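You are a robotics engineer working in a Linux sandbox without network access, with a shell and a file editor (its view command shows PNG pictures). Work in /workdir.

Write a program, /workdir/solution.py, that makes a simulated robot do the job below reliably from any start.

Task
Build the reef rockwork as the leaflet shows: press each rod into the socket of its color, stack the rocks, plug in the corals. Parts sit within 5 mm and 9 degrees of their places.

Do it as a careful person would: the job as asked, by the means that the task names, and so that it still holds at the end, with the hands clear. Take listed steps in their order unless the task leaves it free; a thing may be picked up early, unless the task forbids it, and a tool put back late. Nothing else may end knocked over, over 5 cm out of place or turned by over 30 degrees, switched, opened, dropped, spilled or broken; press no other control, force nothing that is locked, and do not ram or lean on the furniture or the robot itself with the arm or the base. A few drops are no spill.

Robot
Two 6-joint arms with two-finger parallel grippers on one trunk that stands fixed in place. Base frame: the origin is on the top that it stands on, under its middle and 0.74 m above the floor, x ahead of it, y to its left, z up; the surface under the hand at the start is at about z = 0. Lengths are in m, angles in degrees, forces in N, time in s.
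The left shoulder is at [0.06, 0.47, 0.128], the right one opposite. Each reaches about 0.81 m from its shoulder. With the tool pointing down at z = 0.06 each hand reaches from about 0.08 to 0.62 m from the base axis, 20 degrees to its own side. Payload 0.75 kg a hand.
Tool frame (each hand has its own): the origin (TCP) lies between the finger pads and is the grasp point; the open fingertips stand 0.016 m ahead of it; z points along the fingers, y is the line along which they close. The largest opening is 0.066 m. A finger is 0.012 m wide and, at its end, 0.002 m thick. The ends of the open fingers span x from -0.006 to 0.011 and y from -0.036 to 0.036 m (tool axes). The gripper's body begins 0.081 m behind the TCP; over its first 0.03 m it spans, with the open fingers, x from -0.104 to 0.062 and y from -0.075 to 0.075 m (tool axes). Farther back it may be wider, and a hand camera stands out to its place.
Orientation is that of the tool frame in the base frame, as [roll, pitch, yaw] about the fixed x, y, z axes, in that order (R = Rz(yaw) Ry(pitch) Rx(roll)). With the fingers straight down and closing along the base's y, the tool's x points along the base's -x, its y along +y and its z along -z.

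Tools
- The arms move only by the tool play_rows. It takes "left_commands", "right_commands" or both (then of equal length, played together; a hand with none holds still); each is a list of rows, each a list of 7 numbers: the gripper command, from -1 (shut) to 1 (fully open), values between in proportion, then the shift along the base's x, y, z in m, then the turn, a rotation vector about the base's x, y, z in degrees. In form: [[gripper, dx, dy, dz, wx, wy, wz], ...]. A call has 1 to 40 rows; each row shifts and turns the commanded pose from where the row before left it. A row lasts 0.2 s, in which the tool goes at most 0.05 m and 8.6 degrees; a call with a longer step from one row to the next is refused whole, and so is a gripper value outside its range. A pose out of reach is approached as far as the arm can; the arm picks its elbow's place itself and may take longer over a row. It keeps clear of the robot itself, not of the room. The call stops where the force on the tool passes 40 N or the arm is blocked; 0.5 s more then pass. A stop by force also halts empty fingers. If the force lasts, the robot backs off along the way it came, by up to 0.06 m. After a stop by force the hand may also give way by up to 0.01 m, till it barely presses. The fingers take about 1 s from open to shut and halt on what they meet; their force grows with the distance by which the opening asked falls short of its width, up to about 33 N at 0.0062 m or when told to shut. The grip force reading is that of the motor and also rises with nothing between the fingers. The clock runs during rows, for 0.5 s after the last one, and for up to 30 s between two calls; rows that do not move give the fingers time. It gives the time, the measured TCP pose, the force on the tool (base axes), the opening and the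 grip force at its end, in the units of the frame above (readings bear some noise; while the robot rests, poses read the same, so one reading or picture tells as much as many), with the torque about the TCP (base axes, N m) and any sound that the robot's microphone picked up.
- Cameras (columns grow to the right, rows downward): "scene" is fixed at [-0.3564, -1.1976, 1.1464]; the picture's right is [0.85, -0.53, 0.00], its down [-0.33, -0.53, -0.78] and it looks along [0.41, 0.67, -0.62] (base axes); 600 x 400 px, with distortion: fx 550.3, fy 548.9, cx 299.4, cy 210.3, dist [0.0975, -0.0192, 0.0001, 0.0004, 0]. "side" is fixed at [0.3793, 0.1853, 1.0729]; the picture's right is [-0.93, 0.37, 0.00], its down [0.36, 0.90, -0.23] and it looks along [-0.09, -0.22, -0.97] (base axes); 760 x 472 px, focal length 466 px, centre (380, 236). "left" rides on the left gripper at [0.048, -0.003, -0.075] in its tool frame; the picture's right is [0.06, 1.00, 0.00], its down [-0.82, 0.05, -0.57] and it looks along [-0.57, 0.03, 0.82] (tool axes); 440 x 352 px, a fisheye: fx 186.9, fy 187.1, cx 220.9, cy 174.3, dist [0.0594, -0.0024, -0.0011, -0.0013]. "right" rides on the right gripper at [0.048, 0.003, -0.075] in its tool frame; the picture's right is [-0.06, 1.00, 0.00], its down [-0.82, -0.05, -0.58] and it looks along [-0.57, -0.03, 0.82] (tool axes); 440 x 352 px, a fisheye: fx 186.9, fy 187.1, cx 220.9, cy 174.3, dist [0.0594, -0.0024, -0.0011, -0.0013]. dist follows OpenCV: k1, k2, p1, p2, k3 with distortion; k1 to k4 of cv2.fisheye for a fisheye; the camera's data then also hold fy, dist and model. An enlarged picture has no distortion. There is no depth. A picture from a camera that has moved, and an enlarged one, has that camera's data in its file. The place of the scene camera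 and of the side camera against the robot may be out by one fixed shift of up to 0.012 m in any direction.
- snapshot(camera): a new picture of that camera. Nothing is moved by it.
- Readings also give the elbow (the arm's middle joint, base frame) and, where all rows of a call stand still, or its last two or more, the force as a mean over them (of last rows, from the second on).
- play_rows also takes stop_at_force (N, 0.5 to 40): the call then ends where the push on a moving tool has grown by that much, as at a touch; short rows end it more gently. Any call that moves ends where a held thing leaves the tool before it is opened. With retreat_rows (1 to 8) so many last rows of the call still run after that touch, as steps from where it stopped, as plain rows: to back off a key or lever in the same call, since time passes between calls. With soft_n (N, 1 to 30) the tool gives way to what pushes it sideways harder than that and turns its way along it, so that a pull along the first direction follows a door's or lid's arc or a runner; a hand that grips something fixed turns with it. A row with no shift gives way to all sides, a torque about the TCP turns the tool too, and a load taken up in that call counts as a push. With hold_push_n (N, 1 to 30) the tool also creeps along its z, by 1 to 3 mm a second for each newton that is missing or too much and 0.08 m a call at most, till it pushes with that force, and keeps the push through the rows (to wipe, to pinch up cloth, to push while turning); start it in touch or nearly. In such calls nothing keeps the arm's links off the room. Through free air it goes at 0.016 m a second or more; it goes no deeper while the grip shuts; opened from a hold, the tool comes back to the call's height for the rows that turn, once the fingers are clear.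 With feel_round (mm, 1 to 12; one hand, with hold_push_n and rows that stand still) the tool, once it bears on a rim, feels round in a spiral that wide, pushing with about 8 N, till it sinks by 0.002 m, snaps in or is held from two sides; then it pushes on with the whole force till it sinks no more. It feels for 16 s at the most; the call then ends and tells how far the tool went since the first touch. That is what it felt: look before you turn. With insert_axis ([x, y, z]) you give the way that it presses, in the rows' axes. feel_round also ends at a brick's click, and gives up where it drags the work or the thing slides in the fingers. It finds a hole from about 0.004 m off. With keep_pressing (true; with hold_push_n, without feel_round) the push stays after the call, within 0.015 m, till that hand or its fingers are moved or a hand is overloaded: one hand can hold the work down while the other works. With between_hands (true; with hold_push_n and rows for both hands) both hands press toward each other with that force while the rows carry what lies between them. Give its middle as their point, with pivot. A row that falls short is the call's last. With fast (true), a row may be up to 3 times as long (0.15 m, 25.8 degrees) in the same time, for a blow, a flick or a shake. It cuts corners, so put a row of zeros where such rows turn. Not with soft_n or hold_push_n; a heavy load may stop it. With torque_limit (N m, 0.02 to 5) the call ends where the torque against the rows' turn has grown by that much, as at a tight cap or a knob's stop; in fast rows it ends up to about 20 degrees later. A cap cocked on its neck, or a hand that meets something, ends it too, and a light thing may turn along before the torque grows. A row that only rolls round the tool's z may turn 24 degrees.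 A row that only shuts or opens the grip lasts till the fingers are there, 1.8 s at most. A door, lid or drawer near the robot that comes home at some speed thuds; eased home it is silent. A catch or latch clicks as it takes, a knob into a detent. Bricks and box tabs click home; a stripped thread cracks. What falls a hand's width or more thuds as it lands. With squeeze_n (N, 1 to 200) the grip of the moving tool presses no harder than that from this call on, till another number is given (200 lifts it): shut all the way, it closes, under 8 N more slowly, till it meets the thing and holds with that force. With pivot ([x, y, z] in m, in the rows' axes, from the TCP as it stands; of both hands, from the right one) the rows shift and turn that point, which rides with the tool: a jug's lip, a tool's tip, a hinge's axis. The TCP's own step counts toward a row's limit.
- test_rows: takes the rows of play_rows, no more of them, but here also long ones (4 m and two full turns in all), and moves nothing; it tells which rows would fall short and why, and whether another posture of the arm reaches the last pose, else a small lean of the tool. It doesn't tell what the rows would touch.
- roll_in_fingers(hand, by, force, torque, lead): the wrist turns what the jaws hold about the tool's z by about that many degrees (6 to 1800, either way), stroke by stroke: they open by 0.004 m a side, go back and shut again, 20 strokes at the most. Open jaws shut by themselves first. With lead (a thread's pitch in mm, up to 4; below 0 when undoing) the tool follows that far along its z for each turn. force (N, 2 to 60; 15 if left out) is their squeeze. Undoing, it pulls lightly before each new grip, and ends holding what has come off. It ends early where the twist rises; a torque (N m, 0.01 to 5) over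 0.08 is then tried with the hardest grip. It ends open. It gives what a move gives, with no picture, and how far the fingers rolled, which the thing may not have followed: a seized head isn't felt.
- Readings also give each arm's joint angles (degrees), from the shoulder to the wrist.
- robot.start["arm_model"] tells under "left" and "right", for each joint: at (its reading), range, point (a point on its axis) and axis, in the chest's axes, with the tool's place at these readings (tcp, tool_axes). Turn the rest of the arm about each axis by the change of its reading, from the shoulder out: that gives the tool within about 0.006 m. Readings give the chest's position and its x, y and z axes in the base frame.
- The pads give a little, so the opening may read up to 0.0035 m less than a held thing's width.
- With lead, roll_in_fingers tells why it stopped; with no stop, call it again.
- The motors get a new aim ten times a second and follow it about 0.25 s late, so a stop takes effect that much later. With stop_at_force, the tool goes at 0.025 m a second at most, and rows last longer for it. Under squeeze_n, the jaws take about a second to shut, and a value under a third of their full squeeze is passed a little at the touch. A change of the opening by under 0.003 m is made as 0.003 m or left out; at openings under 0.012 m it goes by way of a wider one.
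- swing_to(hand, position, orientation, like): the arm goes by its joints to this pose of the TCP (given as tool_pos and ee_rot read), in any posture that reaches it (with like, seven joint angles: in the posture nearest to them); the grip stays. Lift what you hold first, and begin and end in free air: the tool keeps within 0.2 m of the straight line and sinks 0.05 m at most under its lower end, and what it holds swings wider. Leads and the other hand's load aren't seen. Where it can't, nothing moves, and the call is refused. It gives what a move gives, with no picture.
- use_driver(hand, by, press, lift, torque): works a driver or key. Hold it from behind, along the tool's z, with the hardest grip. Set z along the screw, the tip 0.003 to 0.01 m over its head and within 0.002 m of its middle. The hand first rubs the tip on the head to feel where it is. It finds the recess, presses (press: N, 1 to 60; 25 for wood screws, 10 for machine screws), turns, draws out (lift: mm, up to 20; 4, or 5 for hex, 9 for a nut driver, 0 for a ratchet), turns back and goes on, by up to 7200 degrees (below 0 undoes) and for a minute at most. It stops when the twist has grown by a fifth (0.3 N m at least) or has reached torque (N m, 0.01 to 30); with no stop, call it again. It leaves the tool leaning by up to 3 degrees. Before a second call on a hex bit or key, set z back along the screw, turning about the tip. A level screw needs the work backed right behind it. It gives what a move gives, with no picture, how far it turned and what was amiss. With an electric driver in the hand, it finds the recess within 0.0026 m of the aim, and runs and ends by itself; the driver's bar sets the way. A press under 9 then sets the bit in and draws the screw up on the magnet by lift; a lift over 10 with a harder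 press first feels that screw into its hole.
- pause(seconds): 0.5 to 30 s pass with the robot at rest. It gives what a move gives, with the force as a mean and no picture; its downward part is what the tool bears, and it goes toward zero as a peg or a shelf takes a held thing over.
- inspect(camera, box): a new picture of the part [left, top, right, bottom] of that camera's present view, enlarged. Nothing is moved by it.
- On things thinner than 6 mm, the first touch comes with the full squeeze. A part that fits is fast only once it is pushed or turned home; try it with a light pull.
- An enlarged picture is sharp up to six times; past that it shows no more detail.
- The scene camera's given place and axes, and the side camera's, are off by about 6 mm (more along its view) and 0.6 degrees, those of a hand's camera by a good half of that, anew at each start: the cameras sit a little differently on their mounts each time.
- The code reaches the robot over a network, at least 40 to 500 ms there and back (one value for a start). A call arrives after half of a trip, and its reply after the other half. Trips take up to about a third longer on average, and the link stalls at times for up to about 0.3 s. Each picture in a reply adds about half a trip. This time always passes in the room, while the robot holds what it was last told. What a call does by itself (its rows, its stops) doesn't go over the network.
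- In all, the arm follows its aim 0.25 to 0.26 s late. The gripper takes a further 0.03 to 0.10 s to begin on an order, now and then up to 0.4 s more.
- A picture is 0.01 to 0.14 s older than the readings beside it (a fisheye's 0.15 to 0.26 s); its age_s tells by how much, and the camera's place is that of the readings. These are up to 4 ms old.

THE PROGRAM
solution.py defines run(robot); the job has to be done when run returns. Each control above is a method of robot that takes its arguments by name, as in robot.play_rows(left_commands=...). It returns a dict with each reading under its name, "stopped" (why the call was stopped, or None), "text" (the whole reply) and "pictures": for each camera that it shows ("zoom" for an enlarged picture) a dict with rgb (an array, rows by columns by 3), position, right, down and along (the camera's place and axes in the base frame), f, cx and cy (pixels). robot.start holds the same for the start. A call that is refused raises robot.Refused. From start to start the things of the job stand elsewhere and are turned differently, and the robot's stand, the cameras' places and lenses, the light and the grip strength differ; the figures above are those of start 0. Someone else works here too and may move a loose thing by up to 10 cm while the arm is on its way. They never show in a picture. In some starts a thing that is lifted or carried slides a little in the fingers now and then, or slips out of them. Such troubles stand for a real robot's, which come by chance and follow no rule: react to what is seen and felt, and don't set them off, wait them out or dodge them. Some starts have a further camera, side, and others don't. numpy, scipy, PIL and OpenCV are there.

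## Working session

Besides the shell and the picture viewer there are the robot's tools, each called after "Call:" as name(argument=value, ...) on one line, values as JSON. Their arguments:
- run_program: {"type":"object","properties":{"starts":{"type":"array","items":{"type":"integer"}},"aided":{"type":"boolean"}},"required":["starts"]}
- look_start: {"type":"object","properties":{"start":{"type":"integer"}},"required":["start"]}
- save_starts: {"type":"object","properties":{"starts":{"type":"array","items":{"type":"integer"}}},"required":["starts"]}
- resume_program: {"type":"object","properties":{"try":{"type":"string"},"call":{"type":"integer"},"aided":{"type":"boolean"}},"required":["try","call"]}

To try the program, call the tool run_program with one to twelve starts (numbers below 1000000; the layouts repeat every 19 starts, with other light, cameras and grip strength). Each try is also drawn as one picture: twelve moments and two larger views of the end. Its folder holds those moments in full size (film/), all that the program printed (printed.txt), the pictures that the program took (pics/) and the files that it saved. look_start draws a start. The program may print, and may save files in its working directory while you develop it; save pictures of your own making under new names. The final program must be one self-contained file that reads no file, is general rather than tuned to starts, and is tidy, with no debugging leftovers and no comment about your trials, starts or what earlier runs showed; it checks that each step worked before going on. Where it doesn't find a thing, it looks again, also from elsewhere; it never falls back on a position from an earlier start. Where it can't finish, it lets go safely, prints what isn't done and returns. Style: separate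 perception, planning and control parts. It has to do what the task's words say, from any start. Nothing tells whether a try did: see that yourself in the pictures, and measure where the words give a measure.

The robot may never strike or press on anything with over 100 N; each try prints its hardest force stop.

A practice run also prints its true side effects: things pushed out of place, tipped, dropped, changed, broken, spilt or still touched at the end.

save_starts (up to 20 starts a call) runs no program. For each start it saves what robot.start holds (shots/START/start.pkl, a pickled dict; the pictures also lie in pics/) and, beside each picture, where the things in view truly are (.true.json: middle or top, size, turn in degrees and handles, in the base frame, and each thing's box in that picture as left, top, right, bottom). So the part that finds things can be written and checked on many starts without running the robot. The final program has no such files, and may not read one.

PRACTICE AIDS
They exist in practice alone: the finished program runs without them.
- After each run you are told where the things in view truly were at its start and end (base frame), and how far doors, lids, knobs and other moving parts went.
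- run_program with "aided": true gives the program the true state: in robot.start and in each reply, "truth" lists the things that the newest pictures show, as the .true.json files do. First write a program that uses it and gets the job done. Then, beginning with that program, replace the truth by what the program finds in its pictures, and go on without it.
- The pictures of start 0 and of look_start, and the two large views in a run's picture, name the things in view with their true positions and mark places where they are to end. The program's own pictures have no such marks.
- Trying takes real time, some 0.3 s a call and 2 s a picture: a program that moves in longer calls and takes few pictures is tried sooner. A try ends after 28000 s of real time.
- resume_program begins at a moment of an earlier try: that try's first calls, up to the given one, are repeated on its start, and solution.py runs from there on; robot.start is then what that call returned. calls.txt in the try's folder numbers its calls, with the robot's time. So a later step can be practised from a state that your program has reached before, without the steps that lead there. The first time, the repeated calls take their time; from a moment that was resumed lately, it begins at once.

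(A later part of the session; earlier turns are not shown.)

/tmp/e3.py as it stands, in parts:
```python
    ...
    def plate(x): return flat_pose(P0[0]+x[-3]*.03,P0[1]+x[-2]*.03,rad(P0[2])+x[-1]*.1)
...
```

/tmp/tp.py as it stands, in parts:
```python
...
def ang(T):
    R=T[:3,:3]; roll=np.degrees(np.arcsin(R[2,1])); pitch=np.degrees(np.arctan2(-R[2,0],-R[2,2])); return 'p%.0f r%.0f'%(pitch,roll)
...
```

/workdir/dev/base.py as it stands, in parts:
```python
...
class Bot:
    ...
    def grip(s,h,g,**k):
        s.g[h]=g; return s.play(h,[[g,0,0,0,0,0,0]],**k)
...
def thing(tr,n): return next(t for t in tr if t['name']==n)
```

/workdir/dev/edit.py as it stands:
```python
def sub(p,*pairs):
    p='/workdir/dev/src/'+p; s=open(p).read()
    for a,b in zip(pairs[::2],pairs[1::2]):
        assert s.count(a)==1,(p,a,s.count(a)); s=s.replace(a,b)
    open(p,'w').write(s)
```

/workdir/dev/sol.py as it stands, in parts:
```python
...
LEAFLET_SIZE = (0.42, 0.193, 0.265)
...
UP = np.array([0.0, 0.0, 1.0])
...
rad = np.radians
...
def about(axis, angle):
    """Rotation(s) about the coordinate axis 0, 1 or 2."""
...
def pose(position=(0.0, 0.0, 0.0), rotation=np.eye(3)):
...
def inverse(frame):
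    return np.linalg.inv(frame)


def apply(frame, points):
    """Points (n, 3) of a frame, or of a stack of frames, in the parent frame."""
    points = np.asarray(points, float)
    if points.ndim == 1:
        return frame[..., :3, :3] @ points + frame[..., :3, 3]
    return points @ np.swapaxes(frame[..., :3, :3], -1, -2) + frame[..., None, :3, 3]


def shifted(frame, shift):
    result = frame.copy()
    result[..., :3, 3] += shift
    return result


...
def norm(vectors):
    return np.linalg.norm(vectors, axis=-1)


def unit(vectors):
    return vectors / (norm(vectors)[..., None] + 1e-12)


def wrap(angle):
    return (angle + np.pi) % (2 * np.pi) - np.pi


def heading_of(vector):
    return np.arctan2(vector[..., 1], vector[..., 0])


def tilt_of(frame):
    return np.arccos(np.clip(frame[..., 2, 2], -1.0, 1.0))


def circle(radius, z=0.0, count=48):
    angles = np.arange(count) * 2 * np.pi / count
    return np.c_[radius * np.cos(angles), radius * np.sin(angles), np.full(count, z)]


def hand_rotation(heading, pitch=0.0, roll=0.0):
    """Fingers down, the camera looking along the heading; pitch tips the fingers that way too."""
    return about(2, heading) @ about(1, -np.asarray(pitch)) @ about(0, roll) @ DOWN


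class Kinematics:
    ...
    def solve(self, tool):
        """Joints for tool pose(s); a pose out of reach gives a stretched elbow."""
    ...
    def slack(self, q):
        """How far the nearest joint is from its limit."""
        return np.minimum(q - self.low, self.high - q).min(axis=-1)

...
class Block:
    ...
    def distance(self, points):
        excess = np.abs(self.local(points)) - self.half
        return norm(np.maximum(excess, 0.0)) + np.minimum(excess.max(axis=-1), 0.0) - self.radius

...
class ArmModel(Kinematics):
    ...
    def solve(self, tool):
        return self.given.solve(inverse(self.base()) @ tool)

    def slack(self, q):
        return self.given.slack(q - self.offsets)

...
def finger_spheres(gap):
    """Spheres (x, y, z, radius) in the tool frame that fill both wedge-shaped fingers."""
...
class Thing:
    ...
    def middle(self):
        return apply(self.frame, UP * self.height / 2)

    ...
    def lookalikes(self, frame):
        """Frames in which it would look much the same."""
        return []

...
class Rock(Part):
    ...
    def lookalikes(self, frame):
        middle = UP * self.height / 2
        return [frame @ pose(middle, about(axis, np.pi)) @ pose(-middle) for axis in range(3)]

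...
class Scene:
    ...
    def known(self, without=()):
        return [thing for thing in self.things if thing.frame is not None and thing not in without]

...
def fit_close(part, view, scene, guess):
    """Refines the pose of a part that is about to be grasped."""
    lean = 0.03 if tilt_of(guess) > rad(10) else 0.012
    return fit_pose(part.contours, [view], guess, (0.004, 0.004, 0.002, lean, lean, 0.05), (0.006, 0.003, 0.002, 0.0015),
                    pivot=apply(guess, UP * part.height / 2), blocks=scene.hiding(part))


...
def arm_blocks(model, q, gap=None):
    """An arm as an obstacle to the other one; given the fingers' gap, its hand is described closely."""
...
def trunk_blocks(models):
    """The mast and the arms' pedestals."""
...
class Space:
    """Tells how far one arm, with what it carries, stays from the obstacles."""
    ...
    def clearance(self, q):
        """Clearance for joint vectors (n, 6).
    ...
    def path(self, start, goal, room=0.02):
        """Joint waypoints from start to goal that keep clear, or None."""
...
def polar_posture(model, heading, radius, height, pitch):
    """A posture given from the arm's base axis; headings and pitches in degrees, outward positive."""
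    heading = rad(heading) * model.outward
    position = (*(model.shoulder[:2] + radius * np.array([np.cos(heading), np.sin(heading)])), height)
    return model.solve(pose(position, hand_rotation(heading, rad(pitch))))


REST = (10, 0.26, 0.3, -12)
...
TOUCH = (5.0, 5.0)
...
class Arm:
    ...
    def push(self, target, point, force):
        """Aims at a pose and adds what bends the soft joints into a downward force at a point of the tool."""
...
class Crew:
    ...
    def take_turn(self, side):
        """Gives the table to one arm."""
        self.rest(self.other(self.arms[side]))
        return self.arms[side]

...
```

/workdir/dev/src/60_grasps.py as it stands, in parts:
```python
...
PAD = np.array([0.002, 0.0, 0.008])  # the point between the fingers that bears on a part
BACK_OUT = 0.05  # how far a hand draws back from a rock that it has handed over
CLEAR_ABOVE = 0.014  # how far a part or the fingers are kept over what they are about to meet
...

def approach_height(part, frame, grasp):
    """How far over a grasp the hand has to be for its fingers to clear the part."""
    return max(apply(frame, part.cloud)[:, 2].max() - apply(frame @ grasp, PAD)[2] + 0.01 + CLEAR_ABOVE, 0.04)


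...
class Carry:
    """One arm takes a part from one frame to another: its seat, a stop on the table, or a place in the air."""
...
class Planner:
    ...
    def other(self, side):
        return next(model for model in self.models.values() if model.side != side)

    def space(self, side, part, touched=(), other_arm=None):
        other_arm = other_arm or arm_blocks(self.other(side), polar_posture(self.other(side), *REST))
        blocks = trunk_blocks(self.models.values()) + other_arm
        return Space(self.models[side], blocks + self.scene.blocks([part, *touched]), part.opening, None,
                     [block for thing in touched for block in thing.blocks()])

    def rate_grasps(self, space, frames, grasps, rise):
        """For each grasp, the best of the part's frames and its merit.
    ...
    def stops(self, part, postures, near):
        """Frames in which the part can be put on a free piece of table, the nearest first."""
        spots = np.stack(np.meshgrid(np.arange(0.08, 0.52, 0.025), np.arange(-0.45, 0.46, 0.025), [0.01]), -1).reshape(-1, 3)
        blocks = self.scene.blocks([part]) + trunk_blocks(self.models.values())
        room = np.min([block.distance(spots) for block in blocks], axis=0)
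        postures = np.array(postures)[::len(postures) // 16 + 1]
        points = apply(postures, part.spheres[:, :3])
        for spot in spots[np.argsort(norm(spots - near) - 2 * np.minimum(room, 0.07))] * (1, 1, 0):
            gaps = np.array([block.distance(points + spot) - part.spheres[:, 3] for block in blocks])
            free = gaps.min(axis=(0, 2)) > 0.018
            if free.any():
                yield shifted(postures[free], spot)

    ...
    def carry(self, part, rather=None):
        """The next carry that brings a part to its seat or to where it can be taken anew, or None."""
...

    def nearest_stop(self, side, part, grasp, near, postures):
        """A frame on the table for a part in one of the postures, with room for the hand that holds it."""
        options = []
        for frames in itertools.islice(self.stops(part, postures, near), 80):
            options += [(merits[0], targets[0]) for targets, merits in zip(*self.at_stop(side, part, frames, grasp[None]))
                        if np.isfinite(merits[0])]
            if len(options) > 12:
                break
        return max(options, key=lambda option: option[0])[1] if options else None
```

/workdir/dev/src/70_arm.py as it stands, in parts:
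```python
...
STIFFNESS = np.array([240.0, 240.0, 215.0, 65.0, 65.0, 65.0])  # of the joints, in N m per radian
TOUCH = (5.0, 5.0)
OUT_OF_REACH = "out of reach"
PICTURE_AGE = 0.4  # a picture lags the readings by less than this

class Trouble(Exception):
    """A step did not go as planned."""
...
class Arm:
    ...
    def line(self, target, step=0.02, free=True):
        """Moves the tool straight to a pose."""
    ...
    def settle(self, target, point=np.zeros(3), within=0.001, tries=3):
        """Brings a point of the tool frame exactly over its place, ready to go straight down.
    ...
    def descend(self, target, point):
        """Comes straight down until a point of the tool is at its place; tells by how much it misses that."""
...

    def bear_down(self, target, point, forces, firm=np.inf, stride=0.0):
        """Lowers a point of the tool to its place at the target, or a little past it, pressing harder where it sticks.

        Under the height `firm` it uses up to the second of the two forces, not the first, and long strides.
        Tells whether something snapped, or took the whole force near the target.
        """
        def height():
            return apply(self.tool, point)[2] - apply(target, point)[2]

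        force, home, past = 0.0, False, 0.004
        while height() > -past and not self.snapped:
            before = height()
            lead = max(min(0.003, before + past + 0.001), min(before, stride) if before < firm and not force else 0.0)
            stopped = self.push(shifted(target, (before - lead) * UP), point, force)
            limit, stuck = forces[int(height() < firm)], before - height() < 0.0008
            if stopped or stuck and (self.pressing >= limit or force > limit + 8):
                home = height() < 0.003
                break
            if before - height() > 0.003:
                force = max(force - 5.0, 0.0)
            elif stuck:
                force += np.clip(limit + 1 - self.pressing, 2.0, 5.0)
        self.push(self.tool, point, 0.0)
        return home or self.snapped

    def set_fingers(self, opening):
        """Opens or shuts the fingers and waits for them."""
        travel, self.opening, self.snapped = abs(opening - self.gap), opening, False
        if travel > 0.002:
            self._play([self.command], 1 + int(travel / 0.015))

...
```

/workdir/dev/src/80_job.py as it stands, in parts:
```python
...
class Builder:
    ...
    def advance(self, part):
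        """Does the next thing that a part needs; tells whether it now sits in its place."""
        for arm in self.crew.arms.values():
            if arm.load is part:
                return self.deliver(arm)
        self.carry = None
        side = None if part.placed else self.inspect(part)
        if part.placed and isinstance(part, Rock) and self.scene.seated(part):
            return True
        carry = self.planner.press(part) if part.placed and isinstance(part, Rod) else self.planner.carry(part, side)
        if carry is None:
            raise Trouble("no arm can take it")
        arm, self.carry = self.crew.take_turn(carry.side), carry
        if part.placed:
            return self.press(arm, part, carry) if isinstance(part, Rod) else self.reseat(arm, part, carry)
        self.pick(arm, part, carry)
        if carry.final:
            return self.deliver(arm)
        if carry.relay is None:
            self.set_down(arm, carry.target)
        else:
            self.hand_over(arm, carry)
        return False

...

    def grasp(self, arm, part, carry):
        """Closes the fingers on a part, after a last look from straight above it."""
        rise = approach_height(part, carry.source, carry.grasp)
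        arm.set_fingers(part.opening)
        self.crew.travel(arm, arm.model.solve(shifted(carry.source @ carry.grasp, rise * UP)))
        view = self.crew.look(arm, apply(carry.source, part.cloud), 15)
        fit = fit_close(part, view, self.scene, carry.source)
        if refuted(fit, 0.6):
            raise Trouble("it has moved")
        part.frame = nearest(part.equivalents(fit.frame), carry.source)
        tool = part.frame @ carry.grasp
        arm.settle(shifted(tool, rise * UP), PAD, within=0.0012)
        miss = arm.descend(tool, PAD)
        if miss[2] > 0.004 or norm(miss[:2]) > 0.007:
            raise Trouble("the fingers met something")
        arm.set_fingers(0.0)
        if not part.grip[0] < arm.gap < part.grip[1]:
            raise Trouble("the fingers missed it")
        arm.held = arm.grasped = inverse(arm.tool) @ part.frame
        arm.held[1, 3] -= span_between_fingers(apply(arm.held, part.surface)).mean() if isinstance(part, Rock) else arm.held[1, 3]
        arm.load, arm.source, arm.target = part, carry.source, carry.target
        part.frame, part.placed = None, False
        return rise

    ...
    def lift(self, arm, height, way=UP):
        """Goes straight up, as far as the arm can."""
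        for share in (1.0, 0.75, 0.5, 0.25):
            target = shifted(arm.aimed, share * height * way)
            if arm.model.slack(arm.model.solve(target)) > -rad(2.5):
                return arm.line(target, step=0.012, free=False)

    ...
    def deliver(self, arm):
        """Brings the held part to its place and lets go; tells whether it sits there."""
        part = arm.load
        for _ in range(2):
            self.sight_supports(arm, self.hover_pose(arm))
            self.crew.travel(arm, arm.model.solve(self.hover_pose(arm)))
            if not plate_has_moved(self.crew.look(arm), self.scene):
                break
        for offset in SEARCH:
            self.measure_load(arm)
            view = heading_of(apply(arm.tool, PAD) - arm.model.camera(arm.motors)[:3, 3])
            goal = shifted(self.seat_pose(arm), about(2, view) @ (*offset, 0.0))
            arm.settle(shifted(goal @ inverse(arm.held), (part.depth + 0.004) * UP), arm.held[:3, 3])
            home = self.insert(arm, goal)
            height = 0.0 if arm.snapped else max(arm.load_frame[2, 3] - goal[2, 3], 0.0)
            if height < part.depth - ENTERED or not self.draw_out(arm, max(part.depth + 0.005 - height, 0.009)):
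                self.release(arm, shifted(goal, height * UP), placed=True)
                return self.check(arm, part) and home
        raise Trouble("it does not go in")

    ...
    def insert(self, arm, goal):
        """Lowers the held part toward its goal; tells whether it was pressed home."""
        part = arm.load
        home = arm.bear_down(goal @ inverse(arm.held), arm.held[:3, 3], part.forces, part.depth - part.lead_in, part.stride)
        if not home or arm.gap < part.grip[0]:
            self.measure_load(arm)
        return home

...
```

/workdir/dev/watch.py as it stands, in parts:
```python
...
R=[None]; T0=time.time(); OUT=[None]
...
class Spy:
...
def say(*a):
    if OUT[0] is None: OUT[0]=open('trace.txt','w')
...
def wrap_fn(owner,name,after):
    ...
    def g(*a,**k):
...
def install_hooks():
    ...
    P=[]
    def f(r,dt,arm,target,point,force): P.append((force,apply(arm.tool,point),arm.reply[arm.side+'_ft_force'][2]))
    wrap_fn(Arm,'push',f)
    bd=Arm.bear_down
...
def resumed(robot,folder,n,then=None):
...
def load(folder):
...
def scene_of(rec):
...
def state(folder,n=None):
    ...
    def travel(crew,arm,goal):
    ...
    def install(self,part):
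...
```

```bash
cd /workdir && cp -r dev/src dev/src_041 && python3 - <<'E'
import sys; sys.path.insert(0,'dev')
from edit import sub
sub('70_arm.py',
'''TOUCH = (5.0, 5.0)
''','''TOUCH = (5.0, 5.0)
SWERVE = 0.008  # a pressing hand that gets so far off its line is no longer backed by what it presses
''',
'''        force, home, past = 0.0, False, 0.004
        while height() > -past and not self.snapped:
''','''        force, home, past = 0.0, False, 0.004
        while height() > -past and not self.snapped and not self.swerved(target, point):
''',
'''    def bear_down(self, target, point, forces''','''    def swerved(self, target, point):
        return norm((apply(self.tool, point) - apply(target, point))[:2]) > SWERVE

    def bear_down(self, target, point, forces''')
sub('80_job.py',
'''        part = arm.load
        home = arm.bear_down(goal @ inverse(arm.held), arm.held[:3, 3], part.forces, part.depth - part.lead_in, part.stride)
        if not home or arm.gap < part.grip[0]:
''','''        part, tool, foot = arm.load, goal @ inverse(arm.held), arm.held[:3, 3]
        home = arm.bear_down(tool, foot, part.forces, part.depth - part.lead_in, part.stride)
        if isinstance(part, Coral) and arm.swerved(tool, foot):
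            # It has keeled over in the fingers, with its stem in the hole's mouth; going back stands it up again.
            arm.line(shifted(tool, (part.depth - 0.003) * UP), step=0.004, free=False)
            home = False
        if not home or arm.gap < part.grip[0]:
''',
'''        if carry is None:
            raise Trouble("no arm can take it")
        arm, self.carry''','''        if carry is None:
            return self.nudge(part)
        arm, self.carry''',
'''    def grasp(self, arm, part, carry):''','''    def nudge(self, part):
        """Pushes a part that lies too cramped to be taken toward more room, with the shut fingers."""
        stroke = self.planner.stroke(part)
        if stroke is None:
            raise Trouble("no arm can take it")
        arm, self.carry = self.crew.take_turn(stroke.side), stroke
        start, rise = stroke.source @ stroke.grasp, approach_height(part, stroke.source, stroke.grasp)
        arm.set_fingers(0.0)
        self.crew.travel(arm, arm.model.solve(shifted(start, rise * UP)))
        arm.settle(shifted(start, rise * UP), PAD, within=0.0012)
        if arm.descend(start, PAD)[2] > 0.004:
            raise Trouble("the fingers met something")
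        arm.line(stroke.target @ stroke.grasp, step=0.005, free=False)
        self.lift(arm, rise)
        part.frame = stroke.target
        return False

    def grasp(self, arm, part, carry):''')
sub('60_grasps.py',
'''    def space(self, side, part, touched=(), other_arm=None):
        other_arm = other_arm or arm_blocks(self.other(side), polar_posture(self.other(side), *REST))
        blocks = trunk_blocks(self.models.values()) + other_arm
        return Space(self.models[side], blocks + self.scene.blocks([part, *touched]), part.opening, None,
                     [block for thing in touched for block in thing.blocks()])
''','''    def standing(self, without=()):
        return self.scene.blocks(without) + trunk_blocks(self.models.values())

    def space(self, side, part, touched=(), other_arm=None, gap=None):
        other_arm = other_arm or arm_blocks(self.other(side), polar_posture(self.other(side), *REST))
        return Space(self.models[side], self.standing([part, *touched]) + other_arm, part.opening if gap is None else gap,
                     None, [block for thing in touched for block in thing.blocks()])
''',
'''        blocks = self.scene.blocks([part]) + trunk_blocks(self.models.values())
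        room =''','''        blocks = self.standing([part])
        room =''',
'''    def nearest_stop(self''','''    def ways_out(self, part):
        """Shifts along the table on which a part meets nothing, and how much room each gains it; the best first."""
        shifts = circle(1.0, count=24)[:, None] * np.arange(0.0, 0.081, 0.01)[:, None]
        blocks, middles = self.standing([part]), part.middle + shifts
        gaps = np.array([block.distance(apply(part.frame, part.cloud) + shifts[:, :, None]).min(axis=-1) for block in blocks])
        free = np.logical_and.accumulate(np.all(gaps > np.minimum(gaps[..., :1] - 0.001, 0.004), axis=0), axis=1)
        headroom = np.min([block.distance(middles + 0.1 * UP) for block in blocks], axis=0)
        reach = np.min([norm((middles - model.shoulder)[..., :2]) for model in self.models.values()], axis=0)
        room = np.minimum(gaps.min(axis=0), 0.04) + 0.5 * np.minimum(headroom, 0.12) - 0.5 * np.maximum(reach - 0.42, 0.0)
        gains = np.where(free, room - room[:, :1] - 0.1 * norm(shifts), 0.0)
        ways = [(shift[np.argmax(gain)], gain.max()) for shift, gain in zip(shifts, gains) if gain.max() > 0.003]
        return sorted(ways, key=lambda way: -way[1])

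    def stroke(self, part):
        """How to push a loose part to where it has more room, or None."""
        if part.placed or isinstance(part, Rod) and tilt_of(part.frame) < rad(15):
            return None
        options = []
        for (shift, gain), side in itertools.product(self.ways_out(part)[:8], self.models):
            grasps, costs = pushing_grasps(part, unit(shift))
            space, frames = self.space(side, part, [part], gap=0.0), shifted(np.array([part.frame] * 3), np.outer((0, 0.5, 1), shift))
            space.touched = part.blocks(frames[2])
            merits = np.min([self.rate_grasps(space, frame[None], grasps, 0.06)[1] for frame in frames], axis=0) - costs
            if np.isfinite(merits.max()):
                options.append((merits.max() + 100 * gain, Carry(side, grasps[np.argmax(merits)], frames[0], frames[2], False)))
        return max(options, key=lambda option: option[0])[1] if options else None

    def nearest_stop(self''',
'''def approach_height(part''','''def pushing_grasps(part, way):
    """Tool poses in a part's frame from which the shut fingers can push it along a way, and their costs."""
    points = apply(part.frame, part.surface if isinstance(part, Rock) else part.cloud)
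    fingers, low, span = finger_spheres(0.0), points[:, 2].min(), np.ptp(points[:, 2])
    lane = points[np.abs((points - part.middle) @ np.cross(UP, way)) < 0.014]
    found = []
    for share, heading, pitch in itertools.product((0.35, 0.7), range(0, 360, 30), (0, 20, 38, 55)):
        rotation = hand_rotation(heading_of(way) + rad(heading), rad(pitch))
        tool = pose(np.r_[part.middle[:2], max(low + share * span, 0.005)] - 0.013 * rotation[:, 2], rotation)
        spheres = apply(tool, fingers[:, :3])
        # The fingers come straight down behind the part, so each piece of them has to clear all that is higher.
        overlaps = np.where(lane[:, None, 2] > spheres[:, 2] - fingers[:, 3], spheres @ way + fingers[:, 3] - (lane @ way)[:, None], 0.0)
        found.append((inverse(part.frame) @ shifted(tool, -(overlaps.max() + 0.003) * way), 2 * share + pitch / 60))
    return np.array([grasp for grasp, _ in found]), np.array([cost for _, cost in found])


def approach_height(part''')
E
python3 dev/build.py && cat > /tmp/tn.py <<'E'
import sys; sys.path.insert(0,'/workdir/dev'); sys.path.insert(0,'/tmp')
from watch import *
from tp import ang
import time
for folder,n,name in (('041_start1046',None,'grey rock'),('041_start1055',311,'white rock'),('041_start1055',341,'white rock')):
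    b=state(folder,n); p=[x for x in b.scene.parts if x.name==name][0]; P=b.planner; P.accepts=lambda *a:True
    print(p.middle*1e3,np.degrees(tilt_of(p.frame)),'plate',b.scene.plate.frame[:2,3]*1e3,'leaf',b.scene.leaflet.frame[:2,3]*1e3,np.degrees(heading_of(b.scene.leaflet.frame[:3,0])))
    print([(np.round(s[:2]*1e3).tolist(),round(g*1e3)) for s,g in P.ways_out(p)])
    t=time.time(); c=P.stroke(p); print('%.1fs'%(time.time()-t), c and (c.side,(c.target-c.source)[:3,3]*1e3,ang(c.source@c.grasp),apply(c.source@c.grasp,(0,0,.016))*1e3))
    if c:
        p.frame=c.target; c=P.carry(p); print(' then',c and (c.side,c.final))
E
python3 /tmp/tn.py
```

```text
[467.91 104.58  17.72] 0.7356302990465415 plate [319.77  66.92] leaf [586.3  103.91] 92.43182054292889
[([-40.0, -69.0], 22), ([-14.0, -14.0], 16), ([-9.0, -5.0], 13), ([-21.0, -77.0], 6)]
0.6s None
[465.73 209.66  28.34] 82.40511419771384 plate [246.73  44.36] leaf [574.02 157.39] 84.93290230976713
[([-69.0, -40.0], 80), ([-57.0, -57.0], 58), ([-40.0, -69.0], 23), ([-19.0, -5.0], 19), ([-10.0, 3.0], 9), ([-10.0, 0.0], 8), ([-5.0, 9.0], 6), ([-3.0, 10.0], 4)]
1.1s ('left', array([-40.  , -69.28,   0.  ]), 'p38 r-0', array([489.11, 246.97,  38.04]))
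 then ('left', False)
[465.52 210.17  27.68] 79.88036821922975 plate [246.73  44.36] leaf [574.02 157.39] 84.93290230976713
[([-69.0, -40.0], 79), ([-57.0, -57.0], 59), ([-40.0, -69.0], 23), ([-19.0, -5.0], 20), ([-10.0, 3.0], 9), ([-10.0, 0.0], 8), ([-3.0, 10.0], 4)]
1.1s ('left', array([-40.  , -69.28,   0.  ]), 'p38 r0', array([488.92, 247.5 ,  37.61]))
 then ('left', False)
```

```bash
cd /workdir && cat > /tmp/tn2.py <<'E'
import sys; sys.path.insert(0,'/workdir/dev'); sys.path.insert(0,'/tmp')
from watch import *
from tp import ang
import time
b=state('041_start1046'); p=[x for x in b.scene.parts if x.name=='grey rock'][0]; P=b.planner; sc=b.scene
for t in sc.known(): print(t.name,t.middle*1e3,round(np.degrees(heading_of(t.frame[:3,0]))))
print(LEAFLET_SIZE)
rng=np.random.default_rng(0)
for side in P.models:
  for tip,nm in ((p.middle+(0.017,0.03,0.008),'behind'),(p.middle+(0,0,0.018),'top'),(p.middle+(0,-.035,0.008),'other')):
    sp=P.space(side,p,[p],gap=0.)
    N=20000; R=hand_rotation(rng.uniform(0,6.3,N),rng.uniform(-1.2,1.2,N),rng.uniform(-.6,.6,N))
    T=pose(tip-0.013*R[:,:,2],R); q=sp.model.solve(T); ok=sp.model.slack(q)>0
    c=sp.clearance(q[ok]); c2=sp.clearance(sp.model.solve(shifted(T[ok],.05*UP))); c=np.minimum(c,c2); i=np.argsort(-c)[:3]
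    print(side,nm,ok.sum(),(c>.001).sum(),[(round(c[k]*1e3,1),ang(T[ok][k]),np.round(T[ok][k][:3,2],2).tolist()) for k in i])
E
python3 /tmp/tn2.py
```

```text
plate [319.77  66.92   9.  ] -128
leaflet [588.11 103.64 132.33] 92
holder [ 330.14 -241.45    4.3 ] 89
holder [190.46 350.89   5.07] 65
long arch rock [344.24  99.    75.31] -128
orange rod [378.17 141.84  56.  ] -128
white rock [377.18 143.32  38.6 ] -127
green rod [255.22 -15.9   47.  ] -128
beige rock [310.91  56.15  38.73] -126
purple rock [255.11 -16.72  42.77] -127
yellow rod [310.55  55.09  40.  ] -128
pink rock [378.22 143.36 105.77] -128
grey rock [467.91 104.58  17.72] 90
teal staghorn coral [ 257.76 -269.31   26.51] 4
green brain coral [ 247.87 -415.02   21.22] 1
orange polyp coral [106.84  46.47  23.29] -4
(0.42, 0.193, 0.265)
left behind 11270 0 [(np.float64(-9.4), 'p-19 r29', [0.37, 0.42, -0.83]), (np.float64(-9.6), 'p-2 r26', [0.35, 0.25, -0.9]), (np.float64(-10.3), 'p17 r14', [0.37, -0.03, -0.93])]
left top 10903 18 [(np.float64(4.4), 'p6 r-23', [0.12, 0.39, -0.91]), (np.float64(4.1), 'p-8 r-20', [0.14, 0.34, -0.93]), (np.float64(3.9), 'p-7 r-22', [0.14, 0.37, -0.92])]
left other 9567 158 [(np.float64(11.2), 'p-19 r29', [0.39, 0.41, -0.83]), (np.float64(10.7), 'p-18 r30', [0.41, 0.4, -0.82]), (np.float64(10.3), 'p-14 r28', [0.37, 0.36, -0.86])]
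right behind 1112 0 [(np.float64(-13.2), 'p-48 r-0', [0.38, 0.63, -0.67]), (np.float64(-13.6), 'p49 r19', [0.42, 0.66, -0.62]), (np.float64(-13.7), 'p-44 r6', [0.35, 0.6, -0.72])]
right top 2392 12 [(np.float64(5.0), 'p18 r-32', [0.18, 0.57, -0.8]), (np.float64(3.0), 'p22 r-31', [0.2, 0.57, -0.79]), (np.float64(2.8), 'p21 r-29', [0.27, 0.51, -0.82])]
right other 3807 230 [(np.float64(14.3), 'p-20 r32', [0.42, 0.44, -0.8]), (np.float64(13.3), 'p-13 r30', [0.4, 0.36, -0.84]), (np.float64(10.7), 'p10 r-33', [0.21, 0.52, -0.83])]
```

```bash
cd /workdir && python3 - <<'E'
import sys,re; sys.path.insert(0,'dev')
from edit import sub
p='dev/src/60_grasps.py'; s=open(p).read()
a=s.index('def pushing_grasps'); b=s.index('def approach_height(part')
s=s[:a]+'''def raking_grasps(part):
    """Tool poses in a part's frame that set the ends of the shut fingers on top of it, and their costs."""
    points = apply(part.frame, part.surface if isinstance(part, Rock) else part.cloud)
    top = np.r_[part.middle[:2], points[:, 2].max()]
    leans, ways, spins = rad(np.array(list(itertools.product((0, 14, 24, 34, 46), range(0, 360, 20), range(0, 360, 30))))).T
    rotations = about(2, ways) @ about(1, leans) @ hand_rotation(spins)
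    return inverse(part.frame) @ pose(top - rotations @ FINGER_ENDS, rotations), 2 * leans


'''+s[b:]
a=s.index('    def stroke(self, part):'); b=s.index('    def nearest_stop(self')
s=s[:a]+'''    def stroke(self, part):
        """How to rake a loose part to where it has more room, or None."""
        if part.placed or isinstance(part, Rod) and tilt_of(part.frame) < rad(15):
            return None
        options, ways = [], self.ways_out(part)[:6]
        for side in self.models:
            space, (grasps, costs) = self.space(side, part, [part], gap=0.0), raking_grasps(part)
            merits = self.rate_grasps(space, part.frame[None], grasps, 0.04)[1] - costs
            usable = np.argsort(-merits)[:min(np.isfinite(merits).sum(), 100)]
            for shift, gain in ways if len(usable) else ():
                frames = [shifted(part.frame, share * shift) for share in (0.33, 0.67, 1.0)]
                worth = merits[usable] + np.min([self.rate_grasps(space, frame[None], grasps[usable], 0.04)[1] for frame in frames], axis=0)
                if np.isfinite(worth.max()):
                    options.append((worth.max() + 200 * gain, Carry(side, grasps[usable[np.argmax(worth)]], part.frame, frames[-1], False)))
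        return max(options, key=lambda option: option[0])[1] if options else None

'''+s[b:]
open(p,'w').write(s)
sub('60_grasps.py','''BACK_OUT = 0.05''','''FINGER_ENDS = np.array([0.004, 0.0, 0.016])
BACK_OUT = 0.05''')
p='dev/src/80_job.py'; s=open(p).read()
a=s.index('    def nudge(self, part):'); b=s.index('    def grasp(self, arm, part, carry):')
s=s[:a]+'''    def rake(self, part):
        """Draws a part that lies too cramped to be taken toward more room, with the shut fingers on top of it."""
        stroke = self.planner.stroke(part)
        if stroke is None:
            raise Trouble("no arm can take it")
        arm, self.carry, start = self.crew.take_turn(stroke.side), stroke, stroke.source @ stroke.grasp
        arm.set_fingers(0.0)
        self.crew.travel(arm, arm.model.solve(shifted(start, 0.04 * UP)))
        arm.settle(shifted(start, 0.01 * UP), FINGER_ENDS)
        arm.bear_down(shifted(start, -0.006 * UP), FINGER_ENDS, TOUCH)
        touching = arm.tool
        for share in np.linspace(0.2, 1.0, 5):
            if arm.push(shifted(touching, share * (stroke.target - stroke.source)[:3, 3]), FINGER_ENDS, TOUCH[0]):
                break
        self.lift(arm, 0.04)
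        part.frame = stroke.target
        return False

'''+s[b:]
s=s.replace('return self.nudge(part)','return self.rake(part)')
open(p,'w').write(s)
E
python3 dev/build.py && python3 /tmp/tn.py; cat dev/run_watch.py dev/run_chaos.py; grep -n "^ *696 \|^ *311 " runs/041_start1046/trace.txt runs/041_start1055/trace.txt | head; grep "==" runs/041_start1046/trace.txt | tail -17 | head -4
```

```text
[467.91 104.58  17.72] 0.7356302990465415 plate [319.77  66.92] leaf [586.3  103.91] 92.43182054292889
[([-40.0, -69.0], 22), ([-14.0, -14.0], 16), ([-9.0, -5.0], 13), ([-21.0, -77.0], 6)]
0.6s ('right', array([-40.  , -69.28,   0.  ]), 'p19 r-29', array([465.73, 107.75,  37.12]))
 then ('left', True)
[465.73 209.66  28.34] 82.40511419771384 plate [246.73  44.36] leaf [574.02 157.39] 84.93290230976713
[([-69.0, -40.0], 80), ([-57.0, -57.0], 58), ([-40.0, -69.0], 23), ([-19.0, -5.0], 19), ([-10.0, 3.0], 9), ([-10.0, 0.0], 8), ([-5.0, 9.0], 6), ([-3.0, 10.0], 4)]
3.3s ('left', array([-69.28, -40.  ,   0.  ]), 'p-7 r12', array([462.01, 208.25,  57.15]))
 then ('left', False)
[465.52 210.17  27.68] 79.88036821922975 plate [246.73  44.36] leaf [574.02 157.39] 84.93290230976713
[([-69.0, -40.0], 79), ([-57.0, -57.0], 59), ([-40.0, -69.0], 23), ([-19.0, -5.0], 20), ([-10.0, 3.0], 9), ([-10.0, 0.0], 8), ([-3.0, 10.0], 4)]
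2.9s ('left', array([-69.28, -40.  ,   0.  ]), 'p-7 r12', array([461.81, 208.76,  56.85]))
 then ('left', False)
import sys; sys.path.insert(0,'/workdir/dev')
import watch
def run(robot): watch.watched(robot)
import sys; sys.path.insert(0,'/workdir/dev')
import watch
def run(robot):
    watch.chaos(int(1e4*sum(abs(x) for x in robot.start['left_tool_pos']+robot.start['right_tool_pos'])))
    watch.watched(robot)
runs/041_start1046/trace.txt:223: 696 1258  track grey rock a0.54 s0.95 n261 d [-1.3  0.6  1.8] err [ 2.7 -0.5 -0.3] tilt 9/0 yaw 178 [206, 207]
runs/041_start1046/trace.txt:224: 696 1258  track plate a0.81 s0.28 n311 d [0.1 0.3 0. ] err [-1.1  0.2  0. ] tilt 0/0 yaw -0 [206, 207]
runs/041_start1046/trace.txt:225: 696 1258  carry None 2s
runs/041_start1046/trace.txt:226: 696 1258 PRINT grey rock: no arm can take it
runs/041_start1055/trace.txt:107: 311  620 == white rock real 762
runs/041_start1055/trace.txt:108: 311  620  carry None 0s
 595 1071 == pink rock real 1258
 633 1134 == grey rock real 1336
 657 1188 == grey rock real 1384
 699 1266 == grey rock real 1467
```

```bash
cd /workdir && python3 - <<'E'
import sys; sys.path.insert(0,'dev')
s=open('dev/watch.py').read()
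s=s.replace("""    P=[]
    def f(r,dt,arm,target,point,force)""","""    def f(c,dt,pl,part): say(' stroke',c and (c.side,(c.target-c.source)[:2,3]*1e3),'%.0fs'%dt)
    wrap_fn(Planner,'stroke',f)
    P=[]
    def f(r,dt,arm,target,point,force)""")
open('dev/watch.py','w').write(s)
E
cat > dev/mkres.sh <<'E'
#!/bin/bash
# usage: mkres.sh folder n  -> solution.py resumes there and installs only the current part
cat > /workdir/solution.py <<P
import sys; sys.path.insert(0,'/workdir/dev')
import watch
def one(b):
    watch.sol.ATTEMPTS=${3:-7}
    try: b.install(b.undone[0])
    except b.failures as t: print('STOP',t)
def run(robot): watch.resumed(robot,'$1',$2,one)
P
E
chmod +x dev/mkres.sh; dev/mkres.sh 041_start1055 311; sed -n 310,313p runs/041_start1055/calls.txt | cut -c1-120
```

```text
310 618.8 s play_rows
311 620.5 s play_rows
312 623.5 s play_rows
313 624.1 s snapshot
```

Call:
resume_program(try="041_start1055", call=311, aided=true)

```text
start 1055: the program ran to its end; ended at 850 s after 112 calls; force stops 0; side effects: none; picture: runs/042_start1055/film.png
truly, at the start (base frame, m): rock base plate middle [0.244, 0.05, 0.009], turned -89.0 degrees; white rock middle [0.4, -0.047, 0.021], turned 76.0 degrees; beige rock middle [0.432, -0.228, 0.021], turned -180.0 degrees; purple rock middle [0.075, -0.229, 0.025], turned -126.0 degrees; pink rock middle [0.464, 0.437, 0.016], turned 18.0 degrees; grey rock middle [0.356, 0.451, 0.018], turned -21.0 degrees; long arch rock middle [0.351, 0.304, 0.015], turned -28.0 degrees; teal staghorn coral middle [0.295, -0.388, 0.028], turned -110.0 degrees; orange polyp coral middle [0.233, -0.373, 0.019], turned 28.0 degrees; green brain coral middle [0.117, -0.006, 0.022], turned 113.0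 degrees; orange rod middle [0.113, 0.265, 0.06], turned -98.0 degrees; yellow rod middle [0.104, 0.21, 0.044], turned -98.0 degrees; green rod middle [0.121, 0.319, 0.051], turned -98.0 degrees; leaflet middle [0.569, 0.166, 0.133], turned -95.0 degrees; rod holder middle [0.113, 0.265, 0.014], turned -98.0 degrees; frag holder middle [0.33, -0.24, 0.014], turned -90.0 degrees
truly, at the end (base frame, m): rock base plate middle [0.244, 0.05, 0.009], turned -89.0 degrees; white rock middle [0.242, 0.145, 0.039], turned -87.0 degrees; beige rock middle [0.432, -0.228, 0.021], turned -180.0 degrees; purple rock middle [0.075, -0.229, 0.025], turned -126.0 degrees; pink rock middle [0.464, 0.437, 0.016], turned 18.0 degrees; grey rock middle [0.356, 0.451, 0.018], turned -21.0 degrees; long arch rock middle [0.351, 0.304, 0.015], turned -28.0 degrees; teal staghorn coral middle [0.295, -0.388, 0.028], turned -110.0 degrees; orange polyp coral middle [0.233, -0.373, 0.019], turned 28.0 degrees; green brain coral middle [0.117, -0.006, 0.022], turned 113.0 degrees; orange rod middle [0.242, 0.145, 0.056], turned -75.0 degrees; yellow rod middle [0.244, 0.035, 0.04], turned -88.0 degrees; green rod middle [0.246, -0.055, 0.047], turned -103.0 degrees; rod holder middle [0.112, 0.267, 0.014], turned -99.0 degrees; leaflet middle [0.58, 0.166, 0.133], turned -96.0 degrees; frag holder middle [0.33, -0.24, 0.014], turned -90.0 degrees
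calls 423 real 662 cpu 36
```

```bash
cd /workdir && cut -c1-230 runs/042_start1055/trace.txt | head -70
```

```text
 311    0 == white rock real 422
 311    0  carry None 0s
 315  627  track white rock a0.78 s0.82 n203 d [0.  0.1 0.2] err [ 3.7 -6.1  1.6] tilt 82/80 yaw 0 [0, 1]
 315  627  track long arch rock a0.92 s0.88 n291 d [ 0.1 -0.   0.6] err [ 4.5 -6.7  0.6] tilt 0/0 yaw -1 [0, 1]
 315  627  carry None 0s
 315  627  stroke ('left', array([-69.3, -40. ])) 3s
 322  654  settle [-0.3  0.5  0.7]
 328  661  down [-0.3  0.5 16.7] 0:1(-0.4 0.4 12.8) 0:2(-0.1 0.2 9.9) 0:1(-1.1 1.0 6.1) 0:3(-0.3 0.3 2.7) 0:8(1.0 -0.6 2.2) 0:2(1.0 -0.6 2.1)
 332  666 ** moved white rock [0.438, 0.203, 0.031] -63.0 133 -> [0.417, 0.19, 0.021] -67.0 180
 334  669 == white rock real 466
 334  669  carry left pitch 30 roll -82 STOP [260. -80.] 10s
 339  689  track white rock a0.24 s1.00 n248 d [ 9.8 11.3  8.9] err [-10.1  -9.3   9.1] tilt 102/180 yaw 15 [2, 3]
 339  689 locate white rock a0.63 s1.00 n276 err [ 2.9 -7.1 -1.7] tilt 1/180 yaw 177 5s [2, 3]
 339  689  track plate a0.85 s0.36 n391 d [0.1 0.1 0. ] err [ 2.9 -5.6  0. ] tilt 0/0 yaw 0 [2, 3]
 339  689  track long arch rock a0.98 s0.16 n53 d [0.8 2.8 1.4] err [ 5.2 -3.9  1.4] tilt 0/0 yaw -3 [2, 3]
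 339  689  carry left pitch -25 roll 0  0s
 343  704  track white rock a0.64 s1.00 n276 d [ 0.  -0.4 -1.2] err [ 2.8 -7.3 -1.2] tilt 0/180 yaw -180 [4, 5]
 343  704  track plate a0.67 s0.21 n224 d [-0.3 -0.7  0. ] err [ 2.4 -6.3  0. ] tilt 0/0 yaw 0 [4, 5]
 343  704  track long arch rock a0.91 s0.45 n150 d [-0.3 -0.3  0.2] err [ 4.3 -7.   0.2] tilt 0/0 yaw -0 [4, 5]
 343  704  carry left pitch -135 roll 4 STOP [320.  80.] 3s
 345  717  close a0.66 s0.93 n102 d [ 1.1  0.3 -0.8] err [ 2.6 -6.2 -0.4] tilt 178/180 yaw -2 6
 347  721  settle [ 0.4 -0.   2.2]
 352  728  SLID
 352  728  held a0.68 s0.66 n73 gap 49.9 d [0.7 0.7 6.8] [-0.7 12.2 -0.4] err [ 3.  -6.8  1.3] tilt 166/160 yaw 1 7
 354  735  held a0.68 s0.66 n73 gap 49.9 d [-0.2  0.4  0.6] [ 0.1  0.4 -0.5] err [ 5.3 -5.9 -0.4] tilt 31/26 yaw -2 8
 356  741  close a0.92 s1.00 n138 d [ 1.  -3.6  0.9] err [ 6.  -6.9 -1.6] tilt 28/26 yaw 0 9
 359  747  settle [ 0.3  0.2 -1.2]
 365  757  held a0.64 s0.70 n97 gap 52.2 d [-0.4 -1.5 -1.6] [-0.3  0.5  0.5] err [ 7.  -6.8 -0.6] tilt 28/26 yaw -0 10
 368  765  SLID
 368  765  held a0.69 s0.68 n94 gap 51.5 d [ 0.8  0.1 -1.7] [-3.   6.2  1.3] err [ 4.4 -8.7 -1.2] tilt 6/6 yaw -1 11
 374  774  down [-0.  -1.3  9.6] 0:-1(-0.4 -1.0 5.9) 0:-0(0.1 1.7 5.7) 5:5(-0.5 0.8 3.5) 5:9(-0.5 0.9 3.4) 0:-0(0.0 1.4 3.7)
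 376  777 == white rock real 584
 376  777  carry right pitch 30 roll 0  0s
 380  782  track white rock a0.94 s1.00 n276 d [-0.2  0.9 -2. ] err [ 3.9 -6.7 -2. ] tilt 0/0 yaw -0 [12, 13]
 380  782  track plate a0.87 s0.36 n395 d [ 0.4 -0.4  0. ] err [ 3.2 -6.   0. ] tilt 0/0 yaw -0 [12, 13]
 380  782  carry right pitch 30 roll 0  0s
 382  785  close a0.88 s1.00 n138 d [-0.4 -0.1  0. ] err [ 3.7 -6.8 -2. ] tilt 1/0 yaw -0 14
 385  791  settle [ 0.5 -0.2  1.1]
 389  797  held a0.60 s0.62 n68 gap 54.1 d [-1.4 -1.2 -0.5] [ 0.5 -0.3  0. ] err [ 5.5 -7.3 -0.9] tilt 1/1 yaw -2 15
 393  806  plate a0.98 s0.17 n175 err [ 5.2 -5.3  0. ] tilt 0/0 yaw 1 [16, 17]
 393  806  built orange rod a1.00 s0.59 n125 d [-0.5  0.4  0.1] err [ 4.3 -5.2  0.1] tilt 0/0 [16, 17]
 396  809  held a0.65 s0.60 n66 gap 54.1 d [-1.1 -1.  -0.6] [ 0.2 -0.4 -0.1] err [ 6.7 -5.5 -0.3] tilt 1/0 yaw -1 19
 400  818  settle [-0.7  1.6  5.6]
 417  839  down [-0.7  1.6 97.6] 0:-3(-1.3 -0.9 96.2) 0:-1(-0.4 0.4 96.7) 5:0(-1.7 -2.9 86.4) 0:-1(-0.4 1.4 85.6) 0:-0(0.6 0.9 82.7) 0:-0(0.1 1.5 71.9) 0:0(0.3 1.8 58.2) 0:0(-0.5 1.1 45.1) 0:0(-0.5 1.3 31.5) 0:-0(-0.5 1.3 16.6) 0:
 423  849  built white rock a0.84 s0.94 n259 d [-0.5  0.9 -3.2] err [ 4.4 -4.7 -0.7] tilt 1/0 yaw 0 [20, 21]
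 423  849  check True 1.0 -0.7 2.2 TRUE [-0.  -0.3  0. ] t0 y2
 423  849 END orange rod [-0.  -0.3  0. ] t0
 423  849 END yellow rod [-0.  -0.3  0. ] t0
 423  849 END green rod [0.  0.2 0. ] t0
 423  849 END white rock [-0.  -0.3  0. ] t0 y2
 423  849 END beige rock [266.2 183.1 -18. ] t0 y-91
 423  849 END purple rock [ 171.  -173.8  -18. ] t0 y-36
 423  849 END long arch rock [-212.1  111.4  -60. ] t0 y60
 423  849 END pink rock [-288.1  226.7  -90. ] t0 y107
 423  849 END grey rock [-504.  119.  -68.] t0 y68
 423  849 END teal staghorn coral [ 533.8   43.3 -106.5] t0
 423  849 END orange polyp coral [407.7 -18.4 -75. ] t0
 423  849 END green brain coral [ -51.2 -128.   -88.5] t0
```

```bash
cd /workdir && cat > /tmp/lk.py <<'E'
import sys,glob; sys.path.insert(0,'/workdir/dev')
from watch import *
rows=[]
for f in sys.argv[1:]:
    L=load(f)
    for r in L['fits']:
        if r['kind']=='close' and 'rock' in r['name']:
            sc,p=scene_of(r); v=L['V'][r['views'][0]]
            a=[fit_close(p,v,sc,r['guess']).agreement]
            for fr in p.lookalikes(r['fit'].frame):
                a.append(fit_close(p,v,sc,fr).agreement)
            t=r['truth'].get(p.name)
            e='' if t is None else '%.0f/%.0f %.0f'%(np.degrees(tilt_of(r['fit'].frame)),t['tilt'],np.degrees(wrap(heading_of(r['fit'].frame[:3,0])-rad(t['yaw']))))
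            rows.append((a[0]-max(a[1:]),f,r['n'],p.name,np.round(a,2),e))
np.set_printoptions(precision=2)
print(len(rows),np.percentile([r[0] for r in rows],[5,25,50]), np.percentile([r[4][0] for r in rows],[5,25,50]), np.percentile([max(r[4][1:]) for r in rows],[50,75,95]))
for r in sorted(rows,key=lambda r:r[0])[:14]: print('%.2f'%r[0],*r[1:])
E
time python3 /tmp/lk.py $(cd runs; ls -d 036* 037* 038* 041* 042*)
```

```text
196 [-0.    0.13  0.27] [0.54 0.91 0.95] [0.67 0.72 0.94]
-0.41 037_start1019 298 purple rock [0.5  0.54 0.91 0.81] 175/0 170
-0.36 041_start1044 705 grey rock [0.49 0.84 0.46 0.55] 4/174 15
-0.19 041_start1049 835 long arch rock [0.77 0.76 0.71 0.96] 178/180 180
-0.08 041_start1044 692 grey rock [0.7  0.78 0.67 0.66] 94/87 2
-0.06 036_start1015 531 long arch rock [0.71 0.61 0.77 0.7 ] 2/180 1
-0.05 036_start1017 317 white rock [0.67 0.55 0.73 0.6 ] 75/75 -0
-0.01 041_start1049 775 long arch rock [0.92 0.53 0.58 0.93] 0/0 -180
-0.01 036_start1017 657 long arch rock [0.67 0.59 0.62 0.68] 1/180 1
-0.01 038_start1034 251 beige rock [0.05 0.06 0.06 0.04] 0/0 1
-0.01 038_start1032 196 white rock [0.   0.   0.   0.01] 0/0 -3
0.00 036_start1015 478 long arch rock [0.94 0.57 0.58 0.94] 0/0 -0
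0.00 037_start1018 331 long arch rock [0.95 0.54 0.56 0.95] 0/0 1
0.00 037_start1020 332 long arch rock [0.93 0.6  0.58 0.93] 0/0 -0
0.00 037_start1025 236 beige rock [0. 0. 0. 0.] 0/0 0
real	1m41.409s
user	1m36.582s
sys	0m1.385s
```

```bash
cd /workdir && dev/mkres.sh 041_start1046 699
```

```text
(no output)
```

Call:
resume_program(try="041_start1046", call=699, aided=true)

```text
start 1046: the program ran to its end; ended at 1594 s after 156 calls; force stops 0; side effects: none; picture: runs/043_start1046/film.png
truly, at the start (base frame, m): rock base plate middle [0.321, 0.067, 0.009], turned -128.0 degrees; white rock middle [0.078, -0.131, 0.021], turned -41.0 degrees; beige rock middle [0.164, -0.341, 0.021], turned 66.0 degrees; purple rock middle [0.424, -0.259, 0.025], turned -59.0 degrees; pink rock middle [0.363, 0.326, 0.016], turned 30.0 degrees; grey rock middle [0.522, 0.392, 0.018], turned 96.0 degrees; long arch rock middle [0.279, 0.544, 0.015], turned -14.0 degrees; teal staghorn coral middle [0.259, -0.27, 0.028], turned 62.0 degrees; orange polyp coral middle [0.11, 0.047, 0.019], turned -55.0 degrees; green brain coral middle [0.25, -0.415, 0.022], turned -19.0 degrees; orange rod middle [0.191, 0.35, 0.06], turned -115.0 degrees; yellow rod middle [0.168, 0.3, 0.044], turned -115.0 degrees; green rod middle [0.215, 0.399, 0.051], turned -115.0 degrees; frag holder middle [0.33, -0.24, 0.014], turned -90.0 degrees; rod holder middle [0.191, 0.35, 0.014], turned -115.0 degrees; leaflet middle [0.586, 0.105, 0.133], turned -87.0 degrees
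truly, at the end (base frame, m): rock base plate middle [0.321, 0.067, 0.009], turned -128.0 degrees; white rock middle [0.377, 0.143, 0.039], turned -127.0 degrees; beige rock middle [0.311, 0.057, 0.039], turned -126.0 degrees; purple rock middle [0.257, -0.016, 0.043], turned -128.0 degrees; pink rock middle [0.379, 0.143, 0.106], turned -128.0 degrees; grey rock middle [0.258, -0.016, 0.086], turned -129.0 degrees; long arch rock middle [0.346, 0.099, 0.075], turned -128.0 degrees; teal staghorn coral middle [0.259, -0.27, 0.028], turned 62.0 degrees; orange polyp coral middle [0.11, 0.047, 0.019], turned -55.0 degrees; green brain coral middle [0.25, -0.415, 0.022], turned -19.0 degrees; orange rod middle [0.379, 0.143, 0.056], turned -129.0 degrees; yellow rod middle [0.312, 0.056, 0.04], turned -86.0 degrees; green rod middle [0.257, -0.015, 0.047], turned 68.0 degrees; frag holder middle [0.332, -0.242, 0.014], turned -91.0 degrees; rod holder middle [0.191, 0.352, 0.014], turned -115.0 degrees; leaflet middle [0.588, 0.104, 0.133], turned -88.0 degrees
calls 855 real 1218 cpu 56
```

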